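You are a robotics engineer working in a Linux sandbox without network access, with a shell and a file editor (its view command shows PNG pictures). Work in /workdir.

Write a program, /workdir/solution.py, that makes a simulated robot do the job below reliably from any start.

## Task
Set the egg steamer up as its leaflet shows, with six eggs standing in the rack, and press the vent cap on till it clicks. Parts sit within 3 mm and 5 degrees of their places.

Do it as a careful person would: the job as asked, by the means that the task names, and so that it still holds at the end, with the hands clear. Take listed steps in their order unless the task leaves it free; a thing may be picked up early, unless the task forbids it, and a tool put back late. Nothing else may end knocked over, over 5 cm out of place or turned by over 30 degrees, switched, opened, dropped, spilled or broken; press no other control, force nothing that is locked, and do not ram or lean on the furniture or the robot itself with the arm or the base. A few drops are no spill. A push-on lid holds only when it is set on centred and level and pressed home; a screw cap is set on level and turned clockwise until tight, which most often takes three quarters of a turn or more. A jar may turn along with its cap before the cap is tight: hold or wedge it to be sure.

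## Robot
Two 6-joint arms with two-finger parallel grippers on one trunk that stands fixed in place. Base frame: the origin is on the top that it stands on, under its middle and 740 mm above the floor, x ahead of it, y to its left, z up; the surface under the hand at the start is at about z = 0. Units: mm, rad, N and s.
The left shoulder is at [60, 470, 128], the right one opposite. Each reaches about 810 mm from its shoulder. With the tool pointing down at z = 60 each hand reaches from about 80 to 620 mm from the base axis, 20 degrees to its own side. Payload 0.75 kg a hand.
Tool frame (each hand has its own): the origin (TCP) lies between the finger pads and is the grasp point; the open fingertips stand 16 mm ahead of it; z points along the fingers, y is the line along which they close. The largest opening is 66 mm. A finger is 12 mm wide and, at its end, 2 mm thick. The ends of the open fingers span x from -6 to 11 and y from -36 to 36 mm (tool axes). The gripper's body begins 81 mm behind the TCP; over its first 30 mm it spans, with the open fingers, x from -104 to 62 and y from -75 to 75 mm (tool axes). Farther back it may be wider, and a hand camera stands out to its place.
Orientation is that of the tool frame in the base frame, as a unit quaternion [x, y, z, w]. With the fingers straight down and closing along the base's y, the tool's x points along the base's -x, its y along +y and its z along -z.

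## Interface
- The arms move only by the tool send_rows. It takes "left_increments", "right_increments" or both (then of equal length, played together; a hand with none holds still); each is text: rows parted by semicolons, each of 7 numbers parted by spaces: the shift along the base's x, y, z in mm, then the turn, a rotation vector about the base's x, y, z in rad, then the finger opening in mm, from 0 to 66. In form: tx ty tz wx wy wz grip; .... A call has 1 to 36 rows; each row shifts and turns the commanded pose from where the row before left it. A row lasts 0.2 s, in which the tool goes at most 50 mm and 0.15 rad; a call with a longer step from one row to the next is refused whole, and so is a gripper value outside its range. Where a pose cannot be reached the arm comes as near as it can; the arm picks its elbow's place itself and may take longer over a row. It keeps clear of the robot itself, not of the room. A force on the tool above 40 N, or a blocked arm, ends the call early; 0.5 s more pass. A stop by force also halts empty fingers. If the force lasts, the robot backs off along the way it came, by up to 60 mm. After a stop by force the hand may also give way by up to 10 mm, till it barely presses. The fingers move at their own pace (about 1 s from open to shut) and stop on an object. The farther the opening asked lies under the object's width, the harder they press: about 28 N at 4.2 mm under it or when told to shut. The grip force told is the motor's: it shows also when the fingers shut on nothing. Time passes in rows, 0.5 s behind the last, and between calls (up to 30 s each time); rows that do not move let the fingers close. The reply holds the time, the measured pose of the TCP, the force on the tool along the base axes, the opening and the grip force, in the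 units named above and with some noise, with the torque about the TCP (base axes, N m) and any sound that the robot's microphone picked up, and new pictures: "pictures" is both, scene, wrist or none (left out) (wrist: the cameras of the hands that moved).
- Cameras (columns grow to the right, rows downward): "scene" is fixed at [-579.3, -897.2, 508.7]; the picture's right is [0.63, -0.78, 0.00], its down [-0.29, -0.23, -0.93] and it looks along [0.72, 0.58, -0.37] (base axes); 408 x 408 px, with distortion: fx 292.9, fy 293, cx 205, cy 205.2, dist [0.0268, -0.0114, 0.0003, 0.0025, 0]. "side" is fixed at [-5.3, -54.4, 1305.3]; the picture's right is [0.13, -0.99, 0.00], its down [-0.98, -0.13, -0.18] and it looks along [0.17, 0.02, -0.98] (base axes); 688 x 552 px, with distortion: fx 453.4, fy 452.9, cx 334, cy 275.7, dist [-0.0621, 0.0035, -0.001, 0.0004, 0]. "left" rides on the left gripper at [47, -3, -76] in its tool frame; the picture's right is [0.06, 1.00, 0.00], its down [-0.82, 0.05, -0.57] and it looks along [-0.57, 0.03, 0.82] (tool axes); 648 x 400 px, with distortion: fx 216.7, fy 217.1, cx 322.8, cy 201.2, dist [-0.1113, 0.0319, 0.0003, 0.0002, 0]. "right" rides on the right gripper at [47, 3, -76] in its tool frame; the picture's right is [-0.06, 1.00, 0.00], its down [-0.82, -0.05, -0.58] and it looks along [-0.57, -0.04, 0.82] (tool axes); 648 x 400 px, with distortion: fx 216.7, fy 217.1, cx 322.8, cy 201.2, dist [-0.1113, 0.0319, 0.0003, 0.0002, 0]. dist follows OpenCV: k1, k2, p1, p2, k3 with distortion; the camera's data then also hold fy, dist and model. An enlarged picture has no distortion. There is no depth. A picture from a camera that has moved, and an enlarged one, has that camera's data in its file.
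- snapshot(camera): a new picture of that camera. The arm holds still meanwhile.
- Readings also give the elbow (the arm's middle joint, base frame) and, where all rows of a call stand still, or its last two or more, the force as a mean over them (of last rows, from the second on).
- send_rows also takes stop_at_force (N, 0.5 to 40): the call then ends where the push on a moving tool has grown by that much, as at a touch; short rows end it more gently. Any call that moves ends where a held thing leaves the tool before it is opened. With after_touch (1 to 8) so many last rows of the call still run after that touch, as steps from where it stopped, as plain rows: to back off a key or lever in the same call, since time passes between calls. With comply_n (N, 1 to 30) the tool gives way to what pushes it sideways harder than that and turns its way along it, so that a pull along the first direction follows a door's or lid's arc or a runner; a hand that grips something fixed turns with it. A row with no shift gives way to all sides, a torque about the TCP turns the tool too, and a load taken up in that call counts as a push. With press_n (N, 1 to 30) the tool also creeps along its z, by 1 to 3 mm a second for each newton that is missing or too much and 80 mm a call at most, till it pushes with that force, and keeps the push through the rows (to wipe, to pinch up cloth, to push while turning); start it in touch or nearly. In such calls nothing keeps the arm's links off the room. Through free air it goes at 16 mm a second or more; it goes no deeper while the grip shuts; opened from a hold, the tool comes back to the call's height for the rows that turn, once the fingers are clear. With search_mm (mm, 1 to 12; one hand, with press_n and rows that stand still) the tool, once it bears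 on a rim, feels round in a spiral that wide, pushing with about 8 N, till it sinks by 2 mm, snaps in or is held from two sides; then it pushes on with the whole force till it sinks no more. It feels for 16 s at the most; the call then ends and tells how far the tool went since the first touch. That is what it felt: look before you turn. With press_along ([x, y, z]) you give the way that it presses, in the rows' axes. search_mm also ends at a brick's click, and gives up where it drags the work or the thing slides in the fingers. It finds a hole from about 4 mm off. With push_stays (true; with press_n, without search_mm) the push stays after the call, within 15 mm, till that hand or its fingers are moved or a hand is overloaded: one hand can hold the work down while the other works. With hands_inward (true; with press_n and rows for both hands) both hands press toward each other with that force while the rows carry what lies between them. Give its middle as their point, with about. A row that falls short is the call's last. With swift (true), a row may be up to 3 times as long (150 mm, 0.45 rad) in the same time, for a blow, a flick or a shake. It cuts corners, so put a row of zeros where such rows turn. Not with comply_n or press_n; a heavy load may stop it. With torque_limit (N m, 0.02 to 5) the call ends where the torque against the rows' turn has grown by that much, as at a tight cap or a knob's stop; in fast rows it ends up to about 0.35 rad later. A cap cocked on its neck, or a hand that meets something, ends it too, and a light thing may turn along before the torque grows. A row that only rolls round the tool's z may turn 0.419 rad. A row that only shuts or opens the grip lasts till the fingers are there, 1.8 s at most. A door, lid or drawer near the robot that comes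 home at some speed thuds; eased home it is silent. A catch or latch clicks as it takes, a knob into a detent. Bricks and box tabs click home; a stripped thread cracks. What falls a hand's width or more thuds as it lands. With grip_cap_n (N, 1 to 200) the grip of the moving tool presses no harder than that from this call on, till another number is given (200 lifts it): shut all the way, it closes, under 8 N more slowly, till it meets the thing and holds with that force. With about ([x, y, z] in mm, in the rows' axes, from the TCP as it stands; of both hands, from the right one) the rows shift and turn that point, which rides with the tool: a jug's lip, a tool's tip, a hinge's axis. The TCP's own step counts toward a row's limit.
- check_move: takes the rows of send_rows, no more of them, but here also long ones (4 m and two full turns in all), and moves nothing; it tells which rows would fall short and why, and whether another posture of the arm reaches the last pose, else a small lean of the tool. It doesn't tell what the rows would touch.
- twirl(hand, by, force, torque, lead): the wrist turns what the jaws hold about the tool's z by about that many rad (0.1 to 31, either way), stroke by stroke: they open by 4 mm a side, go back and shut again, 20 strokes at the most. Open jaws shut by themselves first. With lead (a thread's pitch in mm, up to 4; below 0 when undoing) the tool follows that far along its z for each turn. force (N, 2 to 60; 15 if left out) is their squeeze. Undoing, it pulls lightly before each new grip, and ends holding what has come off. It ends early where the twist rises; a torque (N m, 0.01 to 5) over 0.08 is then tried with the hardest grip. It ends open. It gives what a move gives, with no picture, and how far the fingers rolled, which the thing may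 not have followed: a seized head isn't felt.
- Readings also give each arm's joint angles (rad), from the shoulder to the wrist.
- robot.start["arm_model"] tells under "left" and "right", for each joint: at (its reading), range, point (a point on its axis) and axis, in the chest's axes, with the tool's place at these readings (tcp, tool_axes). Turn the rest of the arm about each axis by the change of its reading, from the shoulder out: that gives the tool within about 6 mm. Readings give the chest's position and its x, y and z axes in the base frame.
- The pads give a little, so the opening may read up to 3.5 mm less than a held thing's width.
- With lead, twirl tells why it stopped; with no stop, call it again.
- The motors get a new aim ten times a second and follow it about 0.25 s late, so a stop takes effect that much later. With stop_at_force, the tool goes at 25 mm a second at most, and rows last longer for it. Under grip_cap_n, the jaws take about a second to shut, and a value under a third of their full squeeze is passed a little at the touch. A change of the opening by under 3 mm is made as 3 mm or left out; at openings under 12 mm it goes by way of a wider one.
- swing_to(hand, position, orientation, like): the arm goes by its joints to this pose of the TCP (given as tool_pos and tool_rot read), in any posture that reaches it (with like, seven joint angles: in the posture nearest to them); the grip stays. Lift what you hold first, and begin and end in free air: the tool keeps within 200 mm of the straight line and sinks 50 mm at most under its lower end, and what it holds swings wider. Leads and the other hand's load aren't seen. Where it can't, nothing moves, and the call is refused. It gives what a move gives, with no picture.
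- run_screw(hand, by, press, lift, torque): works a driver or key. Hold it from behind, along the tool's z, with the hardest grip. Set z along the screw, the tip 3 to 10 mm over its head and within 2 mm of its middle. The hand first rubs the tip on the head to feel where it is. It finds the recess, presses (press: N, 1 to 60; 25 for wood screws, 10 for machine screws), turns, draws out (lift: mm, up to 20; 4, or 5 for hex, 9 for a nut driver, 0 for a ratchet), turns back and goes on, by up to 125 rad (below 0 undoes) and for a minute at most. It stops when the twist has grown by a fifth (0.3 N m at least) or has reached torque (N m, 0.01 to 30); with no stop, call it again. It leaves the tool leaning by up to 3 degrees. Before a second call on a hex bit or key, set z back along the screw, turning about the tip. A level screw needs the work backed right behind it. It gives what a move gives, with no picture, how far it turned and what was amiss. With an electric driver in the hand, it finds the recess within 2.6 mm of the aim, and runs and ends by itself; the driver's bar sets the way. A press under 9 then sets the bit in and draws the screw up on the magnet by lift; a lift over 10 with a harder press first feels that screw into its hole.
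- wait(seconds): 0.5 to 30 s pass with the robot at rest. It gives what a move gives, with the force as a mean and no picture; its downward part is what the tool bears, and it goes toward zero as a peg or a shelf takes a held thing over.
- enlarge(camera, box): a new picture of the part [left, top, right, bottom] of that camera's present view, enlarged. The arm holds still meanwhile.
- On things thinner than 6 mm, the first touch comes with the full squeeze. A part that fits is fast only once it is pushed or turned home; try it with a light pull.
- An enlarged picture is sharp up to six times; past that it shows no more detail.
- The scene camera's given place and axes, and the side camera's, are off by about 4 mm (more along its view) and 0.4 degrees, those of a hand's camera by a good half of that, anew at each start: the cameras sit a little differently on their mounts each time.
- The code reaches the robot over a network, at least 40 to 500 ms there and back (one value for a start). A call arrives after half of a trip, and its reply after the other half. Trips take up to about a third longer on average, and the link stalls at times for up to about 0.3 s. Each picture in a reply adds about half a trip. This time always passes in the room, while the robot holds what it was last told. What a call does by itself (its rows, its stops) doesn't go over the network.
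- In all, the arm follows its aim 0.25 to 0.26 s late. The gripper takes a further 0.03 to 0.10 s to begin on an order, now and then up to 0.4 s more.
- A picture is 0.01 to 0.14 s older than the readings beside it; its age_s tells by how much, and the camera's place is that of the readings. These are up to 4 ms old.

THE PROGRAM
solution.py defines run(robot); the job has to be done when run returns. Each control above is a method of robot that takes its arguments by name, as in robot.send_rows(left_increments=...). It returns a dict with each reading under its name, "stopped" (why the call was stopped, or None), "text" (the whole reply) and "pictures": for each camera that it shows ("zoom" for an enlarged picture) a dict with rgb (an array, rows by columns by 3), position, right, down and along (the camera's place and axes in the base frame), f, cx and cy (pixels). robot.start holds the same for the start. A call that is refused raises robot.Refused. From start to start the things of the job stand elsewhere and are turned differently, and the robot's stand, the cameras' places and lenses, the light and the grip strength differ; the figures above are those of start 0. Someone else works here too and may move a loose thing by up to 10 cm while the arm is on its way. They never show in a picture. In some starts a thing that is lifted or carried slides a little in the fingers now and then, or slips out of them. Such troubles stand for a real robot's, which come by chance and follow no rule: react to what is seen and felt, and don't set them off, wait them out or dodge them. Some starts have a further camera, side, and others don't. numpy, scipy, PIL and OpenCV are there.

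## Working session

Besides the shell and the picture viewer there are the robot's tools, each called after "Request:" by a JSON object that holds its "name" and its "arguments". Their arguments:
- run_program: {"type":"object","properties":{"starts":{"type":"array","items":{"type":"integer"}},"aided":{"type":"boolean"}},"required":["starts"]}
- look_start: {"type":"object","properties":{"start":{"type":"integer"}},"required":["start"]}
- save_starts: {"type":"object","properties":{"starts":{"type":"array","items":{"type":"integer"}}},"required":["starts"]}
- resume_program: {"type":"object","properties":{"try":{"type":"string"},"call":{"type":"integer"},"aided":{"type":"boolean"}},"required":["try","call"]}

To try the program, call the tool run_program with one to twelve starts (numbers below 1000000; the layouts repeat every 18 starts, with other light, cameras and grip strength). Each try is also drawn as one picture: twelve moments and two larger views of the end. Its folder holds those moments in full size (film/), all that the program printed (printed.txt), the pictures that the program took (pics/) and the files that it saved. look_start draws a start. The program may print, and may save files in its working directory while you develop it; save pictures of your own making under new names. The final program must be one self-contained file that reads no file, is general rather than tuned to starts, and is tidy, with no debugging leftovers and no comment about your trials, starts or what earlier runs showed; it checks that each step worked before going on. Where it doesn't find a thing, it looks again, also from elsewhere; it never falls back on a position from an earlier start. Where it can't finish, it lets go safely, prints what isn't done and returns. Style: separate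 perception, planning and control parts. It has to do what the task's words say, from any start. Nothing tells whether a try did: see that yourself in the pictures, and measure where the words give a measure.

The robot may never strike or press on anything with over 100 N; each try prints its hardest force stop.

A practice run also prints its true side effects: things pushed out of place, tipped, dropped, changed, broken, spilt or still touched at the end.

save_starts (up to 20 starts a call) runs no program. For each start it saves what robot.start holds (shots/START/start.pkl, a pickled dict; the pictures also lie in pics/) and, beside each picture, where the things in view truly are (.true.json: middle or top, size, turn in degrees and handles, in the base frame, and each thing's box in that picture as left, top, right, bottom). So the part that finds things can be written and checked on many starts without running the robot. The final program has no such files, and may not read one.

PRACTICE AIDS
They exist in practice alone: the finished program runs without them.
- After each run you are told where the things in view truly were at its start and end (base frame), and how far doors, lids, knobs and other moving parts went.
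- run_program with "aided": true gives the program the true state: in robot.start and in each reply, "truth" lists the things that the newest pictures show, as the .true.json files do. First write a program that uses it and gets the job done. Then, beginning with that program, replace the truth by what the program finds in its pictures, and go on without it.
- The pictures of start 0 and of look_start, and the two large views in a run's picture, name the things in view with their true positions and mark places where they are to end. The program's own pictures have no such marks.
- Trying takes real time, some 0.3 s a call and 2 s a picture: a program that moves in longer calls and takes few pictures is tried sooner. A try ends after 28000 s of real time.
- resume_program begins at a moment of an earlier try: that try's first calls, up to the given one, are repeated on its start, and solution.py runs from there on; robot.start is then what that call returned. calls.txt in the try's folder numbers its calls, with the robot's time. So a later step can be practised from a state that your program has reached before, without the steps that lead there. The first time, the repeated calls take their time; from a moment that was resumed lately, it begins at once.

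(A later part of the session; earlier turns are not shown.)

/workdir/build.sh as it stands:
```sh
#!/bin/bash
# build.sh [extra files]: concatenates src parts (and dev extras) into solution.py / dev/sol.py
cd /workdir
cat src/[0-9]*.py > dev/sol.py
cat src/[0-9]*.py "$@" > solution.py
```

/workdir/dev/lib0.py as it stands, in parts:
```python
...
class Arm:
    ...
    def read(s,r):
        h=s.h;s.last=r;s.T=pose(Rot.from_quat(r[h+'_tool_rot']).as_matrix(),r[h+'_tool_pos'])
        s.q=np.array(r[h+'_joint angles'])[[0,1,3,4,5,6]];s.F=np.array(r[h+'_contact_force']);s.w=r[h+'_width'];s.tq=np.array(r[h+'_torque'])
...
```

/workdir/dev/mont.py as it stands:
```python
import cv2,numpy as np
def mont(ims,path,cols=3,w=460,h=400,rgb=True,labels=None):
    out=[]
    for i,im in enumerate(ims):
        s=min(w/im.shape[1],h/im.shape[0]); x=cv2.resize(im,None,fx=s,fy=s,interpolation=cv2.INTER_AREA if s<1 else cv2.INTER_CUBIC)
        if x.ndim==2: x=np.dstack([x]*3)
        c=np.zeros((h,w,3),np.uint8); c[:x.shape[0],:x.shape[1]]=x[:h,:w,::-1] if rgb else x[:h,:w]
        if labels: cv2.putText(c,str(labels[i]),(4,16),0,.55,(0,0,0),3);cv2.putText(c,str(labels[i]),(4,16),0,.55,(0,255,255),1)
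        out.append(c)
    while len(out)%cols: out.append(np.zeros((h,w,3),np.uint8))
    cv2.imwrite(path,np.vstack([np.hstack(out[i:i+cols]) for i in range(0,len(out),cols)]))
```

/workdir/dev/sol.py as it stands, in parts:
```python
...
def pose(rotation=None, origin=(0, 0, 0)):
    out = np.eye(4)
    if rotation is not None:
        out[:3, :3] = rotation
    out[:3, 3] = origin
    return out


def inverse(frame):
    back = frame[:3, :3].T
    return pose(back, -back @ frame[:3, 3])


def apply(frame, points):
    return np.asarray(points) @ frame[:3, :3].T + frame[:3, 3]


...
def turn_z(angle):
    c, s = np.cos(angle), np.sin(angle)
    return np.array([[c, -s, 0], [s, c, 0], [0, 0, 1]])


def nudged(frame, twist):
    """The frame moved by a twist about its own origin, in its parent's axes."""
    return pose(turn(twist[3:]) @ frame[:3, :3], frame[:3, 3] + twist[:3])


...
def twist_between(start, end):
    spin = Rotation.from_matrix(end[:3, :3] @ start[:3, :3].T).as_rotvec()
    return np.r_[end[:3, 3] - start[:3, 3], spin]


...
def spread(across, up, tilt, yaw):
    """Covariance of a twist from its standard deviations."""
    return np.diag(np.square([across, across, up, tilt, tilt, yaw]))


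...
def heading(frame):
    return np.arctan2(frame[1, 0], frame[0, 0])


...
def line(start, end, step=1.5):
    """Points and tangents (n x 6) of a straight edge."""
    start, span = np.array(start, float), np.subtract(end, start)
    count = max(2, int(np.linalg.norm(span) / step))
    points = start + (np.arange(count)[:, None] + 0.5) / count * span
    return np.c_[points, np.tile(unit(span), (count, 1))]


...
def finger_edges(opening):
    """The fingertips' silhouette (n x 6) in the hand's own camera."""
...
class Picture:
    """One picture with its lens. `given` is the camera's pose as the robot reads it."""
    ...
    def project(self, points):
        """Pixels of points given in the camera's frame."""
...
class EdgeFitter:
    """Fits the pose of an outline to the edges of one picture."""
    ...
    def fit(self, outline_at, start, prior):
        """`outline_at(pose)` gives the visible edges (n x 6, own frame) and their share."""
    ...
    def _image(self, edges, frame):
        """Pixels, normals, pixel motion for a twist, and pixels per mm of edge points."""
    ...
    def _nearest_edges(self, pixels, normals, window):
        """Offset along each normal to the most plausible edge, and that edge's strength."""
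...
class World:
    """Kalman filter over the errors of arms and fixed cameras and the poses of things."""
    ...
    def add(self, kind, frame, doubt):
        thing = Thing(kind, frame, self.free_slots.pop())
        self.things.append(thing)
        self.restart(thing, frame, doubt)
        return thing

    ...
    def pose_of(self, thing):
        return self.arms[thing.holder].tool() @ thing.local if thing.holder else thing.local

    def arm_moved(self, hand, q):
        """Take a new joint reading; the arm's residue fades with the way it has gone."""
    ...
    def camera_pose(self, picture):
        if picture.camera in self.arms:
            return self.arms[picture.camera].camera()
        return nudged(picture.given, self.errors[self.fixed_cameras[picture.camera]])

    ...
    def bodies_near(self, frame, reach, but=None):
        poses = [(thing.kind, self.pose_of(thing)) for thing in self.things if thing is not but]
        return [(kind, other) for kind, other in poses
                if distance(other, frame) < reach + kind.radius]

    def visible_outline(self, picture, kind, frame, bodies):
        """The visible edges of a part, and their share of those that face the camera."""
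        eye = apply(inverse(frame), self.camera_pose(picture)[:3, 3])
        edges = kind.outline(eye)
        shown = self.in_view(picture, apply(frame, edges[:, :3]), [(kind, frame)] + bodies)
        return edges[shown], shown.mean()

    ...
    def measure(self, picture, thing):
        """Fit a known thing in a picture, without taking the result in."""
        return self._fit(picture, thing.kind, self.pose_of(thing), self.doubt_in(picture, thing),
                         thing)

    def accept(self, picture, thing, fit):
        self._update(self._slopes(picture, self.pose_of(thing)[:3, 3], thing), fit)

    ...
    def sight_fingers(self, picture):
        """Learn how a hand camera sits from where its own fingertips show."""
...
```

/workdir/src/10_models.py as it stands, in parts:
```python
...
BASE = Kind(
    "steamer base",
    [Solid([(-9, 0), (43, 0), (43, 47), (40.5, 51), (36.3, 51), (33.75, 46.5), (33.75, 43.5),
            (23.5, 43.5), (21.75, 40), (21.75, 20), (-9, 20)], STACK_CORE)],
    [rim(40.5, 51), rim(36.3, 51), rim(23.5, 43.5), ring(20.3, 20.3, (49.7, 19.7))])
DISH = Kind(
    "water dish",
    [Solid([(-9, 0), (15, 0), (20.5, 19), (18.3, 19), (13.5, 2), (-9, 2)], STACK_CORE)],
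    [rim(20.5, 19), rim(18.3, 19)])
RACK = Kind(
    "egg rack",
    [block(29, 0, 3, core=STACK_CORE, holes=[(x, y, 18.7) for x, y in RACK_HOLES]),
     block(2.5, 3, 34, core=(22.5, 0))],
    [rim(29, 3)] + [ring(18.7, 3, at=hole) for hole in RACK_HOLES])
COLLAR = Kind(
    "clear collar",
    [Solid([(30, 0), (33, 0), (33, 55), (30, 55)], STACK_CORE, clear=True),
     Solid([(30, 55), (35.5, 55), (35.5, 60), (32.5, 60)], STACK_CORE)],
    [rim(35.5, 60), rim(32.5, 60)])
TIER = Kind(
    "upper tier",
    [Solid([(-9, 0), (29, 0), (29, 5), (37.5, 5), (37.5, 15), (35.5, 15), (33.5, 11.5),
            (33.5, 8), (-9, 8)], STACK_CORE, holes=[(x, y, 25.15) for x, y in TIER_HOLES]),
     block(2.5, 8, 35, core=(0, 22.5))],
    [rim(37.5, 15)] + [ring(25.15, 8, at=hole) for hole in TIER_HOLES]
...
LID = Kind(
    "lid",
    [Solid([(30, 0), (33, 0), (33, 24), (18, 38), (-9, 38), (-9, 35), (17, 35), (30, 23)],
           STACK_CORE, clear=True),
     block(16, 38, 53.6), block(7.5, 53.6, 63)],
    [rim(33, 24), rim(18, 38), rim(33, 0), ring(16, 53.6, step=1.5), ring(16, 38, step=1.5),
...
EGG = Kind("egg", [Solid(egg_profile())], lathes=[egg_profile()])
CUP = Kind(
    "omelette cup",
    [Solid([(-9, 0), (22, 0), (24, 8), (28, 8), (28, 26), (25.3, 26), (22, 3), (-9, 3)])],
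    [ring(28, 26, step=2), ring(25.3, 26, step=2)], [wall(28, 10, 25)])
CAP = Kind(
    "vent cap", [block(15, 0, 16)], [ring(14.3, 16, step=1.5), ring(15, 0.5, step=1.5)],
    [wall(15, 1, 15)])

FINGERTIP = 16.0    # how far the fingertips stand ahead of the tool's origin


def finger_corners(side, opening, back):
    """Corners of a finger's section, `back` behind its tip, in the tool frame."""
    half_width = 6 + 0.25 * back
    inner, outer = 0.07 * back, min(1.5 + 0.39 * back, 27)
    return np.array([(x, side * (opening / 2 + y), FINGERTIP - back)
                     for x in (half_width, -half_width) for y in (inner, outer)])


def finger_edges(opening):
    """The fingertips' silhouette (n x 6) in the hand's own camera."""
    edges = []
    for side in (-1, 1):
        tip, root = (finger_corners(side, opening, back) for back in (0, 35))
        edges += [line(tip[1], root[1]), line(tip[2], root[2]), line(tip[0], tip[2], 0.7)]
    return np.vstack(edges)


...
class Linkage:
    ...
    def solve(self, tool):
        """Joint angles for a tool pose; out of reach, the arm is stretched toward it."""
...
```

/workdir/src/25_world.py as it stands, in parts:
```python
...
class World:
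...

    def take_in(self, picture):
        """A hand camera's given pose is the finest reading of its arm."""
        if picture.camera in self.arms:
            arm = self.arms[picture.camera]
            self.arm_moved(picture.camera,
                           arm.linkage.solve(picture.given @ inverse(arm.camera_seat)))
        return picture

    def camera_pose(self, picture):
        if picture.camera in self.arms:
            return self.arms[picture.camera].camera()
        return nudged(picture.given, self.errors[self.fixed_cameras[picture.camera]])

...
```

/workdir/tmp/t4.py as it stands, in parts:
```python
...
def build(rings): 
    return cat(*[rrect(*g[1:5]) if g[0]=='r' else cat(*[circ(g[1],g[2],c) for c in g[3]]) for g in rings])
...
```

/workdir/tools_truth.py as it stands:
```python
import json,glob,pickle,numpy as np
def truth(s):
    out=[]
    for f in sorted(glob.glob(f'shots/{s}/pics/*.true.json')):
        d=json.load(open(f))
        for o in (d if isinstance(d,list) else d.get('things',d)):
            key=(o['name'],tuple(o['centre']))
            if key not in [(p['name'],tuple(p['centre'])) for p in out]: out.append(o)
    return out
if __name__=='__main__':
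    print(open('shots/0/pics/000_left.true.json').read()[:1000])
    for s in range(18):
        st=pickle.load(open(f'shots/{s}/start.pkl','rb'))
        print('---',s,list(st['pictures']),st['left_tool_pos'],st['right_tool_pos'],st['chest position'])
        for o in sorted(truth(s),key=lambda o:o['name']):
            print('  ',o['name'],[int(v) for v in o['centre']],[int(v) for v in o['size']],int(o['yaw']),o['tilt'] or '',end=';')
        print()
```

View /workdir/tmp/m0.png

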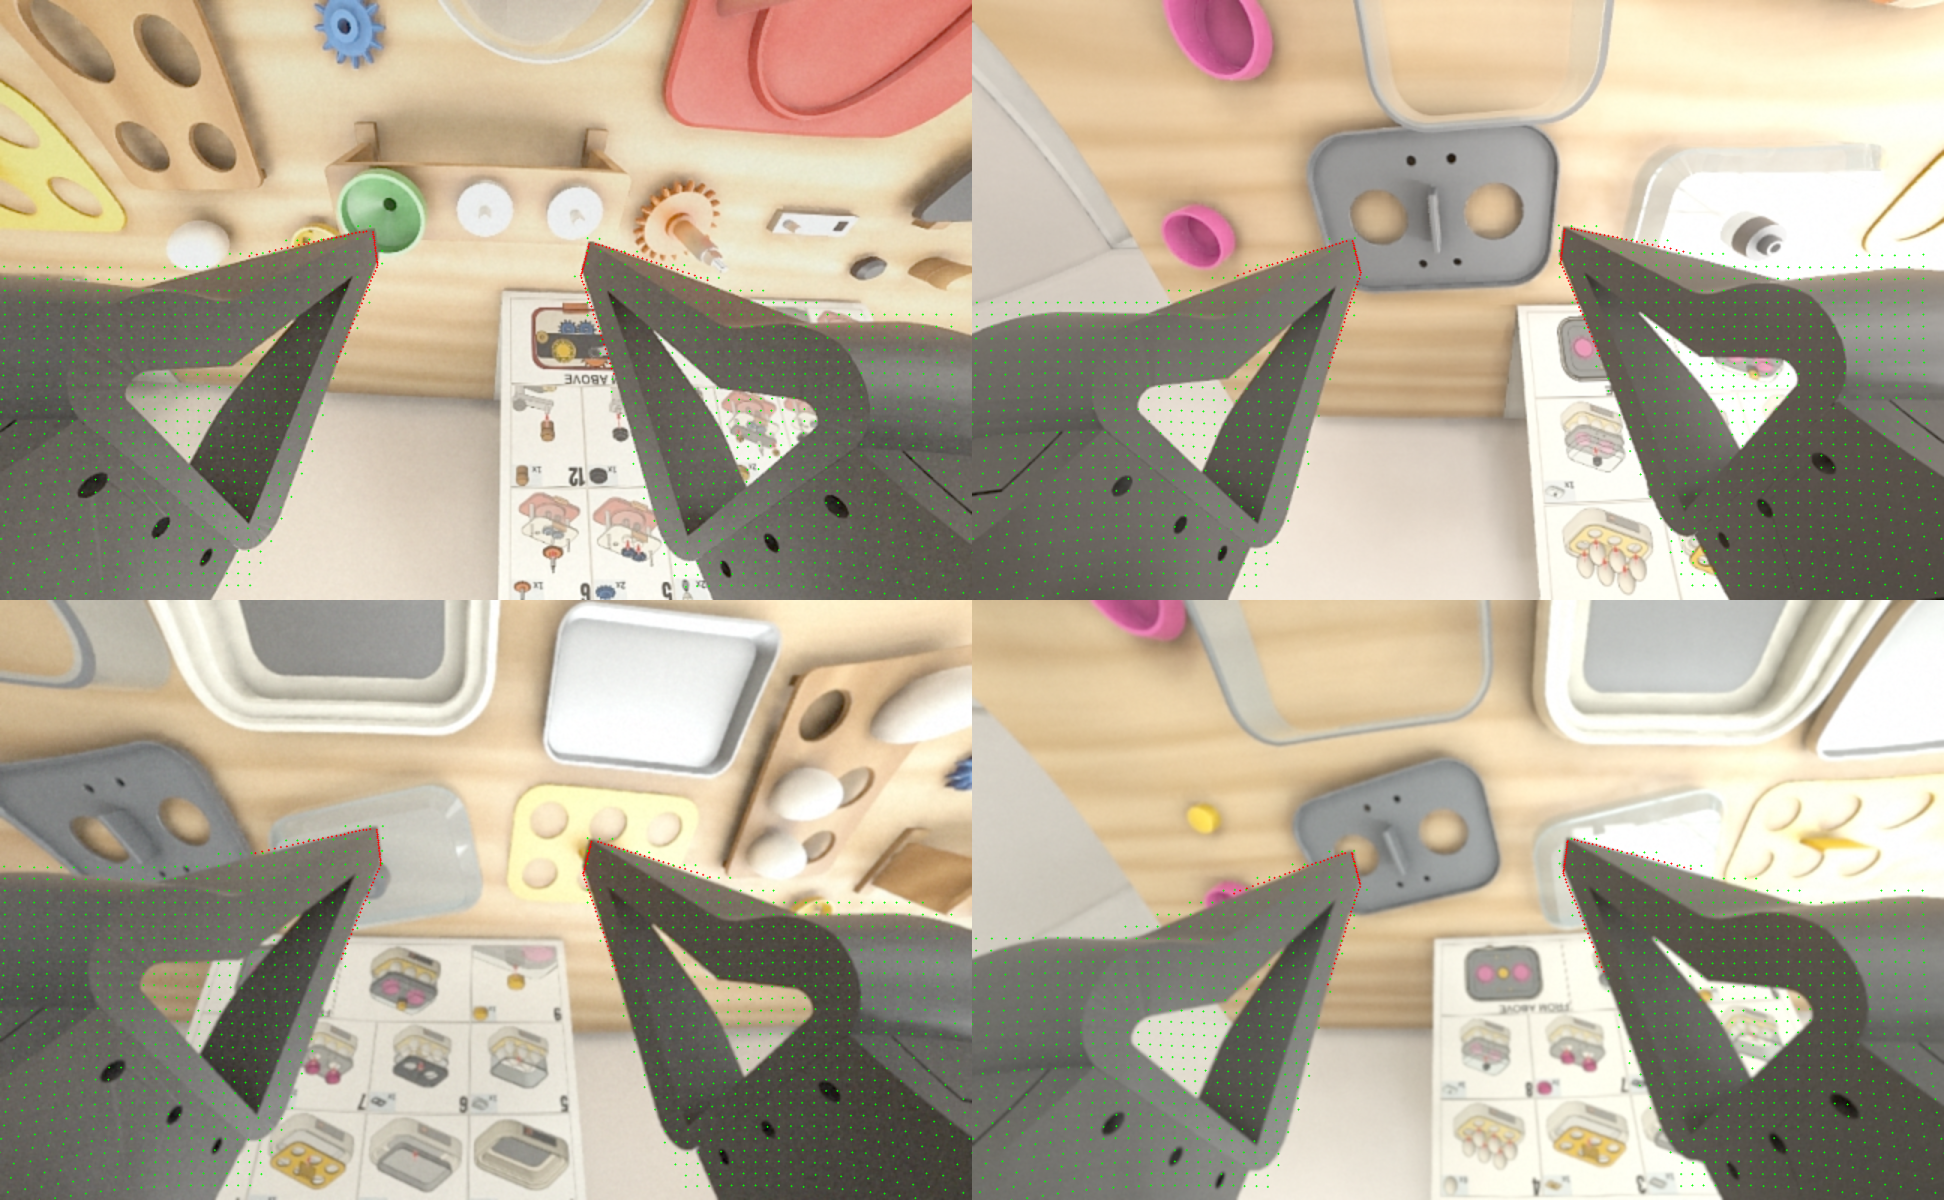

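```bash
cd /workdir; cat > tmp/f2.py <<'E'
import sys;sys.path.insert(0,'dev')
import sol,pickle,glob,time
from sol import *
np.set_printoptions(suppress=True,linewidth=200,precision=2)
for run,s in(('007_start12',12),('007_start3',3)):
    log,am=pickle.load(open(f'runs/{run}/log.pkl','rb'));print(log[0].keys())
    st=pickle.load(open(f'shots/{s}/start.pkl','rb'));W=World(st)
    for h in('left','right'):
        D=[twist_between(W.arms[h].camera_seat,inverse(l['T'])@Picture(h,l['zoom']).given) for l in log if l['cam']==h]
        D=np.array(D)*[1,1,1,1e3,1e3,1e3];print(run,h,W.arms[h].camera_seat[:3,3],D.mean(0),D.std(0))
        print('   ',np.mean([(inverse(l['T'])@Picture(h,l['zoom']).given)[:3] for l in log if l['cam']==h],0).round(4).tolist())
S={h:[] for h in('left','right')}
for d in glob.glob('shots/*/start.pkl'):
    st=pickle.load(open(d,'rb'));W=World(st)
    for h in S:
        T=pose(Rotation.from_quat(st[h+'_tool_rot']).as_matrix(),st[h+'_tool_pos'])
        S[h].append(np.r_[twist_between(np.eye(4),W.arms[h].camera_seat),twist_between(np.eye(4),inverse(T)@Picture(h,st['pictures'][h]).given)])
np.set_printoptions(precision=4)
for h in S: print(h,np.mean(S[h],0),'\n',np.std(S[h],0))
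E
python3 tmp/f2.py
```

```text
dict_keys(['name', 'o', 'cam', 'zoom', 'T', 'q', 'cmd', 'F', 'tq', 'tag'])
007_start12 left [ 47.46  -3.03 -75.52] [-0.27 -0.01  0.   -0.89  0.02  0.19] [0.29 0.25 0.2  1.04 0.86 0.86]
    [[0.0601, -0.8163, -0.5745, 47.1972], [0.9982, 0.0491, 0.0346, -3.0402], [0.0, -0.5756, 0.8177, -75.5195]]
007_start12 right [ 45.79   3.24 -75.91] [ 0.48 -0.68 -0.03 -0.15  0.94  0.02] [0.62 0.72 0.22 0.76 1.15 0.86]
    [[-0.0592, -0.8167, -0.574, 46.2684], [0.9982, -0.0479, -0.0347, 2.5597], [0.0008, -0.5751, 0.8181, -75.9421]]
dict_keys(['name', 'o', 'cam', 'zoom', 'T', 'q', 'cmd', 'F', 'tq', 'tag'])
007_start3 left [ 47.33  -3.19 -75.28] [-0.21  0.11 -0.09  0.66  0.02  0.13] [0.27 0.23 0.16 0.9  0.83 0.78]
    [[0.0582, -0.8171, -0.5736, 47.1256], [0.9983, 0.0478, 0.0332, -3.0768], [0.0003, -0.5745, 0.8185, -75.3708]]
007_start3 right [ 47.     3.87 -75.78] [-0.44 -0.53 -0.11 -0.13 -0.17  0.66] [0.57 0.56 0.27 0.95 0.99 0.83]
    [[-0.0617, -0.8168, -0.5736, 46.5606], [0.9981, -0.0508, -0.0351, 3.3313], [-0.0005, -0.5747, 0.8184, -75.8888]]
left [ 47.0642  -2.7501 -75.4989  -0.49    -0.4615   1.4594  47.0218  -2.8273 -75.5202  -0.49    -0.461    1.4592] 
 [0.3909 0.2751 0.1433 0.0011 0.001  0.001  0.3867 0.3019 0.1399 0.0012 0.0012 0.0012]
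right [ 46.898    2.7646 -75.896   -0.469   -0.4979   1.5742  46.9139   2.7653 -75.9148  -0.4684  -0.4979   1.5749] 
 [0.9775 0.83   0.1335 0.0011 0.001  0.0011 0.9836 0.834  0.1478 0.0013 0.0013 0.0011]
```

```bash
cd /workdir; cat > tmp/f2.py <<'E'
import sys;sys.path.insert(0,'dev')
import sol,pickle,glob,time
from sol import *
np.set_printoptions(suppress=True,linewidth=200,precision=2)
for run,s in(('007_start12',12),('007_start3',3)):
    log,am=pickle.load(open(f'runs/{run}/log.pkl','rb'))
    st=pickle.load(open(f'shots/{s}/start.pkl','rb'));W=World(st)
    for h in('left','right'):
        M=np.array([47,-2.8,-75.5] if h=='left' else [47,2.8,-75.9])
        print(run,h)
        for l in [l for l in log if l['cam']==h][:60:5]:
            G=Picture(h,l['zoom']).given
            print('  ',l['tag'],l['T'][:3,3],round(heading(l['T']),2),'base',G[:3,3]-apply(l['T'],M),'tool',apply(inverse(l['T']),G[:3,3])-M)
E
python3 tmp/f2.py
```

```text
007_start12 left
   look [420.3 246.8 169.7] 2.58 base [-0.28 -0.2  -0.05] tool [ 0.13 -0.31  0.06]
   (0, 0, 1) [421.7 244.3 158.9] 2.58 base [-0.54  0.07  0.01] tool [ 0.49 -0.23  0.  ]
   (-1, 0, 0) [438.9 242.8 162.2] 2.58 base [-0.39  0.05 -0.16] tool [ 0.35 -0.16  0.17]
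   (0, 1, 0) [421.4 266.2 164.2] 2.58 base [-0.78  0.16 -0.05] tool [ 0.75 -0.28  0.07]
   look [381.  225.  209.2] 0.65 base [-0.36 -0.45  0.36] tool [-0.5   0.12 -0.45]
   look [400.2 304.2 164.5] 1.78 base [-0.67 -0.04  0.03] tool [ 0.08 -0.67 -0.05]
   look [378.9 240.7 185.9] -2.83 base [-0.58 -0.1   0.1 ] tool [ 0.54  0.08 -0.23]
   look [198.9 -11.3 236.8] 0.64 base [-0.2  -0.16  0.17] tool [-0.25  0.01 -0.18]
   look [275.  223.2 186.5] 2.53 base [-0.28 -0.2   0.02] tool [ 0.11 -0.33 -0.01]
007_start12 right
   look [ 450.2 -227.8  167.9] -2.58 base [ 1.2   0.41 -0.  ] tool [-1.23 -0.3  -0.01]
   (0, 0, 1) [ 449.8 -227.2  156.4] -2.58 base [1.35 0.47 0.38] tool [-1.39 -0.31 -0.4 ]
   (-1, 0, 0) [ 470.  -224.6  160.1] -2.58 base [0.9  0.91 0.02] tool [-1.25  0.29 -0.03]
   (0, 1, 0) [ 451.6 -202.1  167.1] -2.58 base [0.79 0.64 0.28] tool [-1.01  0.13 -0.28]
   look [ 461.6 -218.6  184.9] -2.58 base [1.15 0.5  0.05] tool [-1.23 -0.18 -0.17]
   look [ 469.4 -256.3  222. ] 2.3 base [ 1.11  0.49 -0.12] tool [-0.39  1.16  0.03]
   look [ 421.5 -157.8  187.6] 1.83 base [ 1.19  0.53 -0.08] tool [ 0.22  1.29 -0.02]
   look [200.  -13.9 208.8] -2.51 base [ 1.18  0.76 -0.01] tool [-1.39 -0.08  0.11]
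   look [ 213.7 -276.9  228.6] -2.6 base [1.35 0.62 0.28] tool [-1.49 -0.17  0.24]
007_start3 left
   look [454.5 250.9 168.8] 2.64 base [-0.43 -0.3   0.06] tool [ 0.24 -0.47 -0.05]
   (0, 0, 1) [453.1 251.8 155.2] 2.64 base [-0.09 -0.32 -0.03] tool [-0.07 -0.33  0.03]
   (-1, 0, 0) [473.1 252.3 162.1] 2.64 base [-0.33 -0.39 -0.19] tool [ 0.1  -0.49  0.2 ]
   (0, 1, 0) [455.1 274.7 160.8] 2.64 base [-0.34 -0.33 -0.17] tool [ 0.13 -0.45  0.18]
   look [415.5 231.  209.1] 0.71 base [ 0.31 -0.07  0.06] tool [ 0.19  0.26 -0.04]
   look [429.  313.7 160. ] 1.85 base [ 0.03 -0.14 -0.35] tool [0.01 0.   0.38]
   look [413.5 246.3 184.8] -2.77 base [ 0.03 -0.52  0.1 ] tool [ 0.13 -0.49 -0.13]
   look [303.6  64.2 219.6] 1.24 base [-0.16 -0.16 -0.12] tool [-0.15 -0.1   0.18]
   look [268.2 225.9 221.6] 1.29 base [-0.36 -0.07 -0.14] tool [-0.14 -0.32  0.18]
007_start3 right
   look [ 439.7 -241.7  171.1] -2.6 base [-0.08  0.92 -0.22] tool [-0.4   0.82  0.23]
   (0, 0, 1) [ 441.7 -242.   159.8] -2.6 base [-0.39  1.1   0.19] tool [-0.23  1.14 -0.17]
   (-1, 0, 0) [ 459.9 -241.   163.3] -2.6 base [-0.18  1.42 -0.36] tool [-0.57  1.3   0.37]
   (0, 1, 0) [ 441.3 -218.6  171. ] -2.6 base [-0.08  1.06  0.08] tool [-0.47  0.96 -0.07]
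   look [ 453.1 -234.4  188.6] -2.61 base [-0.1   0.86  0.01] tool [-0.34  0.79 -0.03]
   look [ 459.8 -273.1  225.5] 2.28 base [-0.17  1.06 -0.14] tool [0.88 0.57 0.28]
   look [ 415.8 -170.5  190.3] 1.81 base [-0.    0.93 -0.05] tool [ 0.83  0.22 -0.36]
   look [273.5  -5.9 212. ] -2.65 base [-0.14  1.3  -0.02] tool [-0.49  1.21  0.07]
   look [ 190.6 -279.3  234.1] -2.54 base [-0.15  0.98  0.18] tool [-0.47  0.9  -0.  ]
```

```bash
cd /workdir; python3 - <<'E'
import re
s=open('src/25_world.py').read()
a=s.index('    def take_in');b=s.index('    def camera_pose')
s=s[:a]+s[b:]
open('src/25_world.py','w').write(s)
E
./build.sh; cat > tmp/f1.py <<'E'
import sys;sys.path.insert(0,'dev')
import sol,pickle,glob,time,json
from sol import *
from scipy.optimize import least_squares
np.set_printoptions(suppress=True,linewidth=200,precision=3)
D=[]
for d in sorted(glob.glob('shots/*/start.pkl'))[:26]:
    st=pickle.load(open(d,'rb'));W=World(st)
    for h in('left','right'):
        a=W.arms[h];a.camera_seat[:3,3]=[47,-2.8,-75.5] if h=='left' else [47,2.8,-75.9]
        p=Picture(h,st['pictures'][h]);f=EdgeFitter(p,a.camera_seat)
        e=finger_edges(66);r=f.fit(lambda at:(e,1),np.eye(4),spread(3,3,.003,.003))
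        pix,n,_,_=f._image(e,nudged(np.eye(4),r.twist));off,w=f._nearest_edges(pix,n,np.full(len(e),3.5))
        D.append((p,a.camera_seat,pix+off[:,None]*n,n,w,r.twist))
N=[23,23,17]
def model(x):
    # per line: start/end points
    out=[]
    for side in(-1,1):
        A=np.array([6+x[0],side*(33+x[1]),16]);A2=A+35*np.array([x[2],side*.39,-1])
        B=np.array([-6+x[3],side*(33+x[4]),16]);B2=B+35*np.array([-x[5],side*.07,-1])
        C=np.array([6+x[0],side*(33+x[4]),16])
        out+=[(A,A2),(B,B2),(C,B)]
    return out
e=finger_edges(66);cnt=[len(line(a,b,s)) for (a,b),s in zip(model([0,1.5,.25,0,0,.25]),[1.5,1.5,.7]*2)]
idx=np.repeat(np.arange(6),cnt);u=np.concatenate([(np.arange(c)+.5)/c for c in cnt])
def res(x,raw=False):
    M=np.array(model(x));P=M[idx,0]+(M[idx,1]-M[idx,0])*u[:,None];r=[]
    for i,(p,T,pix,n,w,_) in enumerate(D):
        t=x[6+3*i:9+3*i];r.append(((p.project(apply(inverse(T),P+t))-pix)*n).sum(1)*w)
    if raw: return np.array(r)
    return np.r_[np.ravel(r),x[6:]*.1,(x[1]-x[4]-1.5)*3]
x0=np.r_[0,1.5,.25,0,0,.25,np.ravel([d[5][:3] for d in D])]
s=least_squares(res,x0,loss='soft_l1',f_scale=.3);print(s.x[:6]);t=s.x[6:].reshape(-1,2,3);print(t.mean(0),t.std(0))
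r=res(s.x,True);print(np.median(r,0).round(1));print(np.median(abs(r)))
E
python3 tmp/f1.py
```

```text
[ 2.219  2.166  0.214  4.303 -0.026  0.302]
[[-0.051 -0.648  0.63 ]
 [ 0.181 -0.024 -0.473]] [[2.01  1.756 3.04 ]
 [1.7   1.482 2.525]]
[-0.1 -0.1 -0.1 -0.2 -0.2 -0.1 -0.1 -0.1 -0.1 -0.1 -0.1 -0.1 -0.1 -0.   0.  -0.  -0.1 -0.1 -0.  -0.  -0.   0.  -0.  -0.1 -0.1 -0.  -0.   0.   0.1  0.   0.   0.   0.   0.   0.   0.   0.   0.   0.
  0.   0.1  0.   0.  -0.  -0.   0.   0.   0.   0.  -0.   0.1  0.1  0.1  0.1  0.1  0.1  0.1  0.1  0.   0.1  0.   0.  -0.2 -0.6 -1.1 -1.8 -0.4 -0.2 -0.2 -0.2 -0.1 -0.  -0.  -0.1 -0.1 -0.  -0.1 -0.1
 -0.  -0.   0.   0.   0.  -0.1 -0.1 -0.  -0.  -0.   0.   0.  -0.  -0.  -0.  -0.   0.   0.   0.  -0.  -0.   0.   0.   0.1  0.   0.1  0.1  0.   0.  -0.  -0.   0.1  0.1  0.1  0.   0.1  0.1 -0.2 -0.1
 -0.1 -0.1 -0.1 -0.1 -0.2 -0.2 -0.2 -0.1 -0.1 -0.1 -0.1  0.2  0.7  1.4  2. ]
0.16679176348565186
```

```bash
cd /workdir; python3 - <<'E'
s=open('src/10_models.py').read()
s=s.replace('''FINGERTIP = 16.0    # how far the fingertips stand ahead of the tool's origin
''','''FINGERTIP = np.array([3.0, 0.0, 16.0])      # midway between the fingertips, in the tool frame
''')
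s=s.replace('''    half_width = 6 + 0.25 * back
    inner, outer = 0.07 * back, min(1.5 + 0.39 * back, 27)
    return np.array([(x, side * (opening / 2 + y), FINGERTIP - back)
                     for x in (half_width, -half_width) for y in (inner, outer)])
''','''    inner, outer = 0.07 * back, min(2.15 + 0.39 * back, 27)
    return np.array([(x, side * (opening / 2 + y), FINGERTIP[2] - back)
                     for x in (8.2 + 0.214 * back, -1.7 - 0.302 * back) for y in (inner, outer)])
''')
s=s.replace("line(tip[0], tip[2], 0.7)]","line(tip[0], tip[2], 0.5)[:-5]]")
open('src/10_models.py','w').write(s)
E
./build.sh; cat > dev/replay.py <<'E'
import sys;sys.path.insert(0,'/workdir/dev');sys.path.insert(0,'/workdir')
import sol,pickle,glob,time,json
from sol import *
from mont import mont
from tools_truth import truth
np.set_printoptions(suppress=True,linewidth=200,precision=2)
KIND={'steamer base':BASE,'water dish':DISH,'egg rack':RACK,'clear collar':COLLAR,'upper tier':TIER,'steamer lid':LID,'white egg':EGG,'omelette cup':CUP,'vent cap':CAP}
def T_of(o):
    k=KIND[o['name']];T=pose(turn_z(np.radians(o['yaw'])),[*o['centre'][:2],o['foot_top_z'][0]-k.bottom])
    if k is BASE: T=T@pose(origin=(0,2,0))
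    return T
def overlay(W,p,things,k=2,gamma=.8,im=None):
    if im is None: im=cv2.resize((255*(p.rgb/255)**gamma).astype(np.uint8),None,fx=k,fy=k,interpolation=cv2.INTER_CUBIC)
    for t in things:
        T=W.pose_of(t);e,_=W.visible_outline(p,t.kind,T,W.bodies_near(T,t.kind.radius+70,t))
        for u in p.project(apply(inverse(W.camera_pose(p))@T,e[:,:3])): cv2.circle(im,tuple(int(v) for v in np.round(((u+.5)*k-.5)*16)),16,(255,0,0) if t.kind is not CUP else (0,255,0),-1,cv2.LINE_AA,4)
    return im
E
cat > tmp/r1.py <<'E'
import sys;sys.path.insert(0,'dev')
from replay import *
run,s=sys.argv[1],int(sys.argv[2])
log=pickle.load(open(f'runs/{run}/log.pkl','rb'))
if isinstance(log,tuple): log=log[0]
st=pickle.load(open(f'shots/{s}/start.pkl','rb'));W=World(st)
for h in W.arms: print(h,W.sight_fingers(Picture(h,st['pictures'][h])).score)
TH={};rng=np.random.default_rng(0);ims=[];lab=[]
for l in log:
    o=l['o'];key=(o['name'],tuple(o['centre']))
    if key not in TH:
        TH[key]=W.add(KIND[o['name']],nudged(T_of(o),rng.normal(size=6)*[3,3,0,0,0,.02]),spread(6,.2,.002,.04));TH[key].o=o
    t=TH[key];p=Picture(l['cam'],l['zoom'])
    if l['cam']!='side':
        a=W.arms[l['cam']]
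        W.arm_moved(l['cam'],a.linkage.solve(l['T'] if 'T' in l else p.given@inverse(a.camera_seat)))
    t0=time.time();f=W.measure(p,t)
    if f is None: print(o['name'],'none');continue
    if f.score>.35: W.accept(p,t,f)
    e=twist_between(T_of(o),t.local)
    print('%-13s %-5s sc %.2f seen %.2f'%(o['name'],l['cam'],f.score,f.seen),'tw',f.twist[:3],np.degrees(f.twist[3:]),'err',e[:3],np.degrees(e[3:]),'%.2fs'%(time.time()-t0))
    ims.append(overlay(W,p,[t]));lab.append('%s %.2f'%(o['name'],f.score))
for h,a in W.arms.items(): print(h,np.degrees(a.errors[:9]),a.errors[9:12],np.degrees(a.errors[12:15]),a.errors[15:18])
pickle.dump((ims,lab),open('tmp/ims.pkl','wb'))
E
python3 tmp/r1.py 005_start1 1; python3 tmp/r1.py 006_start10 10 | tail -50
```

```text
left 0.8345580435017413
right 0.8501629876675271
steamer base  side  sc 0.72 seen 1.00 tw [ 9.48 -2.    1.98] [-0.11 -0.18  0.01] err [ 2.73 -0.4   0.  ] [-0.01  0.01  0.36] 0.22s
water dish    side  sc 0.79 seen 1.00 tw [-1.63 -2.83 -1.84] [-0.1  -0.02  0.29] err [ 2.56  2.07 -0.01] [ 0.   -0.    0.31] 0.21s
egg rack      side  sc 0.81 seen 0.98 tw [10.09  2.77 -0.75] [-0.02  0.08  0.44] err [ 0.85  1.48 -0.02] [0.   0.04 0.01] 0.24s
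clear collar  side  sc 0.68 seen 1.00 tw [-0.77 -1.23  1.34] [-0.17 -0.13 -0.53] err [0.28 2.94 0.03] [-0.02 -0.05 -0.16] 0.22s
upper tier    side  sc 0.75 seen 1.00 tw [-1.52  1.64  0.12] [-0.   -0.03 -0.62] err [1.49 1.72 0.01] [-0.   -0.01 -0.35] 0.18s
omelette cup  side  sc 0.83 seen 1.00 tw [3.76 3.3  0.21] [-0.03 -0.02  0.06] err [-0.18  2.32  0.01] [-0.01 -0.01  0.41] 0.10s
steamer lid   side  sc 0.65 seen 0.95 tw [ 2.3   2.19 -0.12] [ 0.1   0.03 -1.72] err [ 0.08  1.51 -0.01] [0.04 0.01 0.03] 0.18s
white egg     side  sc 0.92 seen 1.00 tw [-3.38 -1.81  0.19] [0.01 0.02 0.04] err [1.34 0.65 0.  ] [0.   0.   2.25] 0.11s
vent cap      side  sc 0.57 seen 0.82 tw [-7.08 -0.81 -0.18] [ 0.   -0.01 -0.09] err [-0.3   3.37 -0.01] [-0.   -0.    0.75] 0.13s
steamer base  left  sc 0.69 seen 0.95 tw [ 1.11 -4.    1.47] [-0.41 -0.57  1.64] err [0.82 0.87 0.  ] [ 0.01 -0.01  0.27] 0.24s
steamer base  left  sc 0.62 seen 1.00 tw [-1.02 -1.43  0.12] [ 0.05 -0.23 -0.32] err [ 0.68  0.69 -0.  ] [0.   0.   0.29] 0.16s
steamer base  left  sc 0.61 seen 0.96 tw [-0.72 -0.25 -0.19] [-0.07  0.08 -0.06] err [ 0.7   0.58 -0.  ] [-0.01  0.01  0.29] 0.15s
water dish    left  sc 0.71 seen 1.00 tw [-0.55 -0.01 -0.39] [-0.02  0.03  0.08] err [-0.11  1.17 -0.03] [ 0.01 -0.01  0.32] 0.11s
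water dish    left  sc 0.63 seen 1.00 tw [-0.46  1.53 -0.02] [ 0.2  -0.02  0.05] err [-0.77  1.56 -0.03] [ 0.01 -0.02  0.36] 0.10s
water dish    left  sc 0.66 seen 1.00 tw [-0.3  -0.21 -0.47] [ 0.   -0.03 -0.05] err [-0.73  1.35 -0.04] [ 0.   -0.02  0.35] 0.11s
egg rack      left  sc 0.79 seen 1.00 tw [-0.34  1.12 -0.91] [0.11 0.12 0.01] err [-0.8   1.75 -0.06] [0.01 0.05 0.15] 0.12s
egg rack      left  sc 0.79 seen 0.96 tw [ 0.32  0.15 -0.04] [ 0.05 -0.01  0.03] err [-0.78  1.79 -0.06] [0.02 0.05 0.15] 0.12s
egg rack      left  sc 0.81 seen 0.97 tw [ 0.06  0.13 -0.45] [ 0.09 -0.05 -0.01] err [-0.76  1.74 -0.08] [0.02 0.04 0.16] 0.12s
white egg     left  sc 0.89 seen 1.00 tw [1.39 1.7  0.35] [ 0.01 -0.04  0.01] err [-2.58  2.73  0.01] [-0.    0.   -0.76] 0.11s
white egg     left  sc 0.87 seen 1.00 tw [0.09 0.18 0.51] [ 0.03 -0.05  0.01] err [-2.63  2.77  0.03] [ 0.    0.01 -0.76] 0.10s
white egg     left  sc 0.89 seen 1.00 tw [ 0.29 -0.16 -0.1 ] [-0.03 -0.03  0.  ] err [-2.5   2.72  0.03] [-0.    0.01 -0.76] 0.10s
steamer base  right sc 0.70 seen 0.98 tw [-1.13 10.72  0.99] [ 1.29 -0.42  0.83] err [-0.21  0.48  0.04] [0.   0.02 0.35] 0.23s
steamer base  right sc 0.56 seen 1.00 tw [-0.83 -1.95 -0.82] [-0.11 -0.26  0.05] err [-0.57  0.39  0.04] [-0.    0.01  0.29] 0.15s
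steamer base  right sc 0.65 seen 1.00 tw [-1.13 -1.67 -0.23] [-0.05  0.1   0.17] err [-0.87  0.32  0.04] [0.01 0.01 0.25] 0.14s
steamer lid   right sc 0.56 seen 0.94 tw [ 1.54 -2.53 -0.55] [-0.13 -0.15 -0.21] err [-1.81  0.68 -0.05] [0.04 0.01 0.02] 0.15s
upper tier    right sc 0.69 seen 1.00 tw [-0.9  -0.39 -0.16] [-0.22  0.1  -0.04] err [-1.4   0.23  0.01] [-0.04 -0.01 -0.41] 0.12s
upper tier    right sc 0.72 seen 0.99 tw [0.8  0.07 1.6 ] [-0.02 -0.29 -0.1 ] err [-1.53  0.18  0.02] [-0.06 -0.02 -0.45] 0.12s
upper tier    right sc 0.69 seen 1.00 tw [-1.43 -0.5   0.55] [-0.1   0.25  0.08] err [-1.66  0.23  0.03] [-0.07 -0.01 -0.45] 0.12s
clear collar  right sc 0.64 seen 0.99 tw [ 0.7  -0.05 -0.72] [ 0.1  -0.07 -0.17] err [-2.39  1.38 -0.02] [-0.02 -0.05 -0.27] 0.11s
clear collar  right sc 0.54 seen 1.00 tw [-1.31 -2.04 -1.77] [-0.41  0.33 -0.05] err [-2.43  1.31 -0.06] [-0.03 -0.02 -0.28] 0.11s
clear collar  right sc 0.58 seen 1.00 tw [ 0.9  -0.97 -0.03] [-0.01 -0.04  0.04] err [-2.39  1.1  -0.07] [-0.01 -0.02 -0.28] 0.11s
omelette cup  right sc 0.82 seen 1.00 tw [-1.29  2.15 -0.26] [0.02 0.05 0.01] err [-2.46 -1.49 -0.01] [-0.   0.  -0.3] 0.11s
omelette cup  right sc 0.80 seen 1.00 tw [0.   0.05 0.22] [-0.    0.01  0.  ] err [-2.49 -1.45 -0.  ] [-0.    0.01 -0.3 ] 0.10s
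omelette cup  right sc 0.84 seen 1.00 tw [ 0.36 -0.21 -0.26] [-0.02 -0.03 -0.  ] err [-2.35 -1.51 -0.01] [-0.    0.01 -0.3 ] 0.12s
vent cap      right sc 0.67 seen 0.77 tw [ 1.51 -2.47 -0.55] [-0.24 -0.21  0.04] err [-4.03  1.34 -0.11] [-0.01 -0.01  0.76] 0.10s
vent cap      right sc 0.54 seen 0.80 tw [-0.03 -0.92 -0.95] [-0.09  0.12 -0.05] err [-3.94  1.11 -0.19] [-0.01  0.    0.74] 0.10s
vent cap      right sc 0.52 seen 0.80 tw [ 0.18 -0.63 -1.08] [-0.04 -0.01 -0.01] err [-3.92  0.97 -0.26] [-0.    0.    0.74] 0.10s
left [ 0.35 -0.12  0.31 -0.94  0.14  1.69  0.08  0.18  0.09] [0.63 0.16 0.66] [ 0.04 -0.25  0.01] [ 0.85  0.34 -1.93]
right [-0.26 -0.1   0.36  0.15  1.06  0.83  0.15 -0.08  0.15] [1.48 0.56 0.51] [ 0.1  -0.04 -0.  ] [ 2.62 -0.09  0.8 ]
left 0.8890952321241606
right 0.8682220732852918Traceback (most recent call last):
  File "/workdir/tmp/r1.py", line 15, in <module>
    a=W.arms[l['cam']]
      ~~~~~~^^^^^^^^^^
KeyError: 'scene'
```

```bash
cd /workdir; cat > tmp/d1.py <<'E'
import sys;sys.path.insert(0,'dev')
import pickle,numpy as np,cv2
log,P=pickle.load(open('runs/009_start3/log.pkl','rb'))
n=35;G=[log[i:i+n] for i in range(0,len(log),n)]
im=np.full((len(G)*200,6*300,3),255,np.uint8)
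for gi,g in enumerate(G):
    c=np.array([l[2] for l in g]);q=np.array([l[3] for l in g]);print(g[0][0],g[0][1],np.round(q[0],2))
    for j in range(6):
        s=1000*(c-q)[:,j];s=s-np.mean([s[14],s[26]]);x0,y0=j*300,gi*200+100
        for v in(-20,-10,0,10,20): cv2.line(im,(x0,y0-v*4),(x0+285,y0-v*4),(200,200,200) if v else(120,120,120))
        pts=np.c_[x0+5+np.arange(n)*8,y0-s*4].astype(np.int32);cv2.polylines(im,[pts],0,(200,0,0))
        for p in pts: cv2.circle(im,tuple(int(v) for v in p),2,(0,0,200),-1)
cv2.imwrite('tmp/m0.png',im)
E
python3 tmp/d1.py
```

```text
right [250, 0, 150] [ 1.14  0.58  1.07 -0.02  1.53 -0.06]
right [240, -420, 200] [ 0.21 -0.56  2.21 -0.02  1.52  0.21]
right [420, -230, 120] [ 0.56  0.09  1.95 -0.06  0.74  0.07]
left [250, 0, 150] [ 1.14  0.58  1.07 -0.02  1.53 -0.06]
left [240, 420, 200] [ 0.23 -0.55  2.21 -0.03  1.5   0.22]
left [420, 230, 120] [ 0.56  0.1   1.94 -0.07  0.74  0.07]
```

View /workdir/tmp/m0.png

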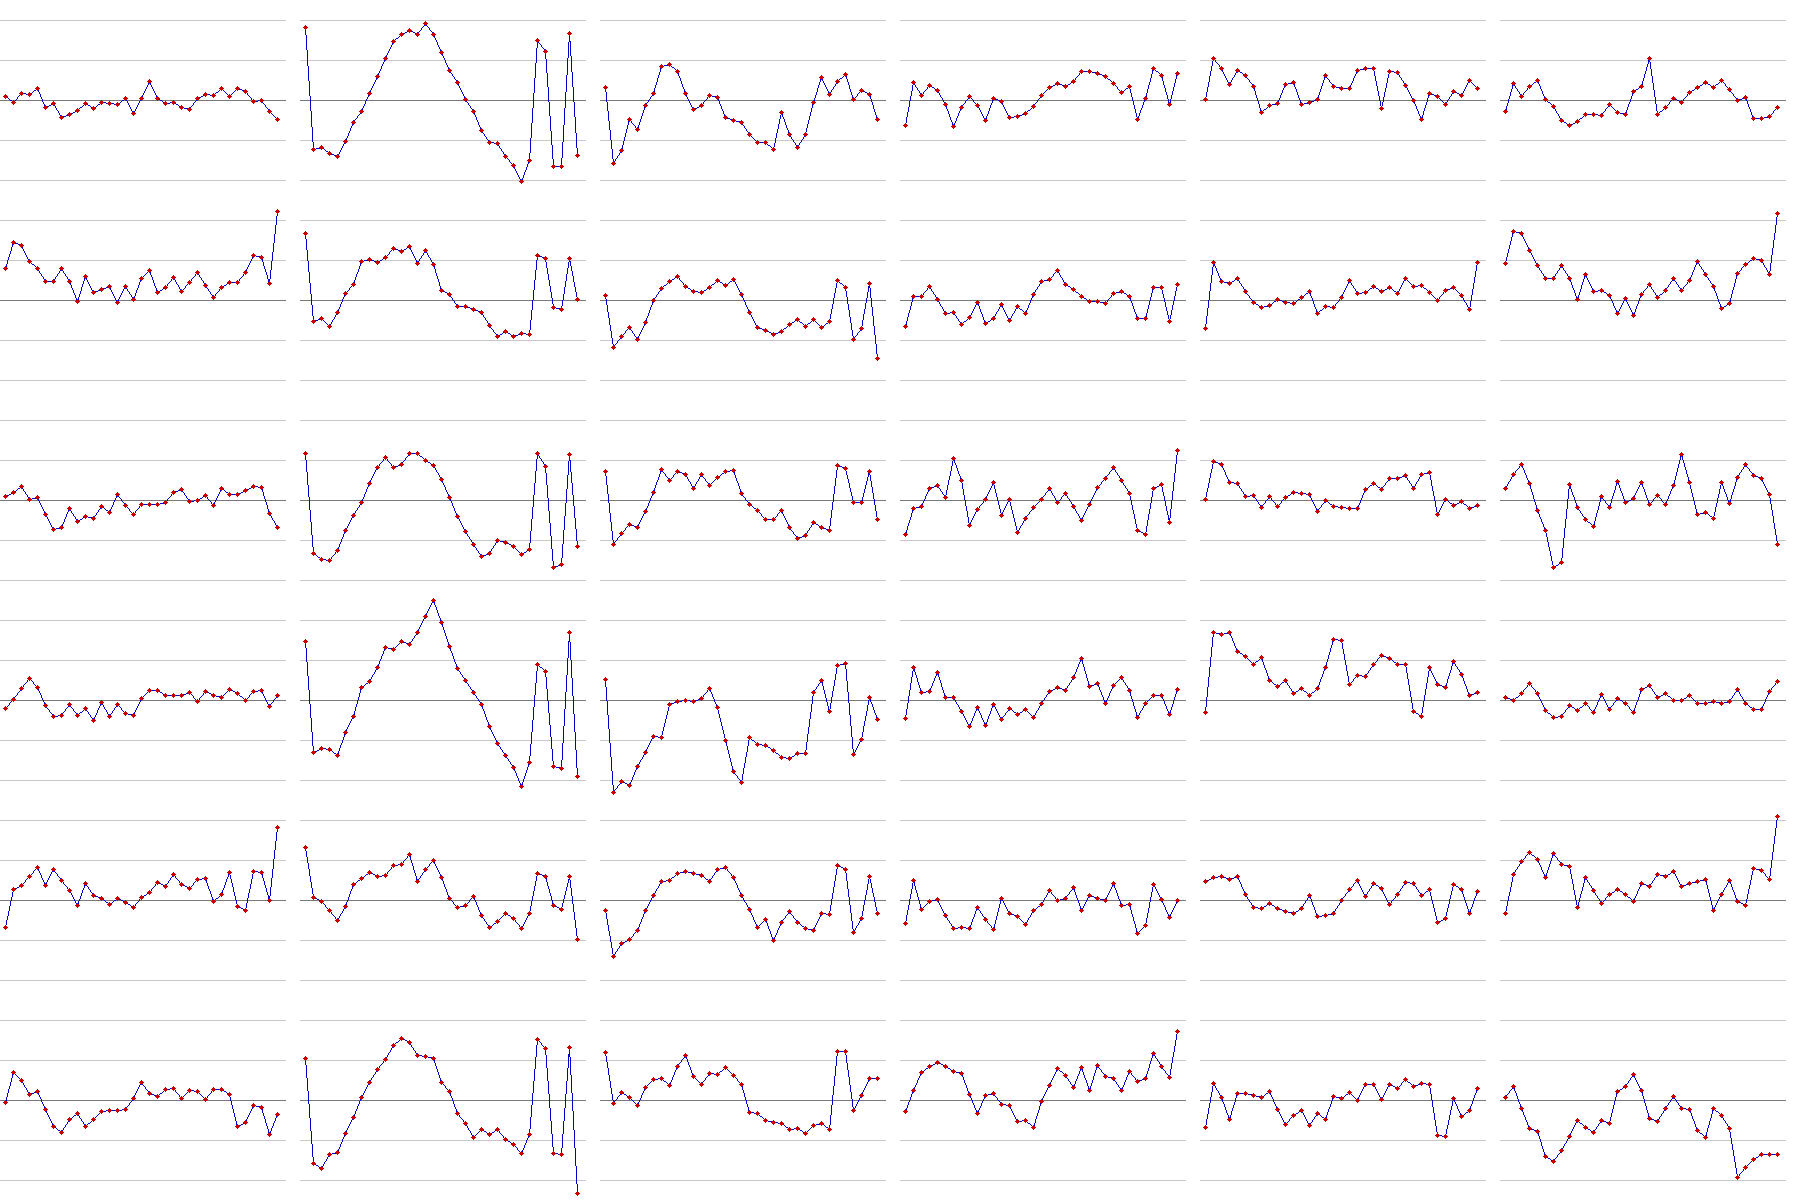

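```bash
cd /workdir; python3 - <<'E'
from tools_truth import *
import collections
for s in range(18):
    T=truth(s);print(s,[(o['name'],[int(v) for v in o['centre']],[int(v) for v in o['size']],o['yaw']) for o in T if o['name'] not in('steamer base','water dish','egg rack','clear collar','upper tier','steamer lid','white egg','omelette cup','vent cap')], sorted({o['foot_top_z'][0] for o in T}))
E
```

```text
0 [('funnel', [425, 407, 61], [54, 54, 66], -90.0)] [0.0, 8.0, 28.0]
1 [('steamer leaflet', [637, 4, 133], [420, 193, 265], -90.0)] [0.0, 8.0]
2 [('funnel', [425, 407, 61], [54, 54, 66], -90.0)] [0.0, 8.0, 28.0]
3 [('steamer leaflet', [639, 0, 133], [420, 193, 265], -90.0)] [0.0, 8.0]
4 [('wooden egg stand', [332, 414, 11], [184, 120, 22], -1.0)] [0.0, 8.0]
5 [('steamer leaflet', [639, 0, 133], [420, 193, 265], -90.0)] [0.0, 8.0]
6 [('steamer leaflet', [639, 0, 133], [420, 193, 265], -90.0)] [0.0, 8.0]
7 [('steamer leaflet', [639, -50, 133], [420, 193, 265], -90.0)] [0.0, 8.0]
8 [('wooden egg stand', [350, 396, 11], [184, 120, 22], -2.0)] [0.0, 8.0]
9 [('wooden egg stand', [259, 490, 11], [184, 120, 22], 7.0)] [0.0, 8.0]
10 [('wooden egg stand', [348, 412, 11], [184, 120, 22], -2.0)] [-10.0, 0.0, 8.0]
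11 [('steamer leaflet', [638, -97, 133], [420, 193, 265], -90.0)] [0.0, 8.0]
12 [('steamer leaflet', [640, -30, 133], [420, 193, 265], -89.0)] [0.0, 8.0]
13 [('steamer leaflet', [641, -30, 133], [420, 193, 265], -91.0)] [0.0, 8.0]
14 [('steamer leaflet', [639, 50, 133], [420, 193, 265], -90.0)] [0.0, 8.0]
15 [('funnel', [425, 507, 61], [54, 54, 66], -90.0)] [0.0, 8.0, 28.0]
16 [('wooden egg stand', [340, 370, 11], [184, 120, 22], 0.0)] [0.0, 8.0]
17 [('wooden egg stand', [335, 443, 11], [184, 120, 22], -3.0)] [0.0, 8.0]
```

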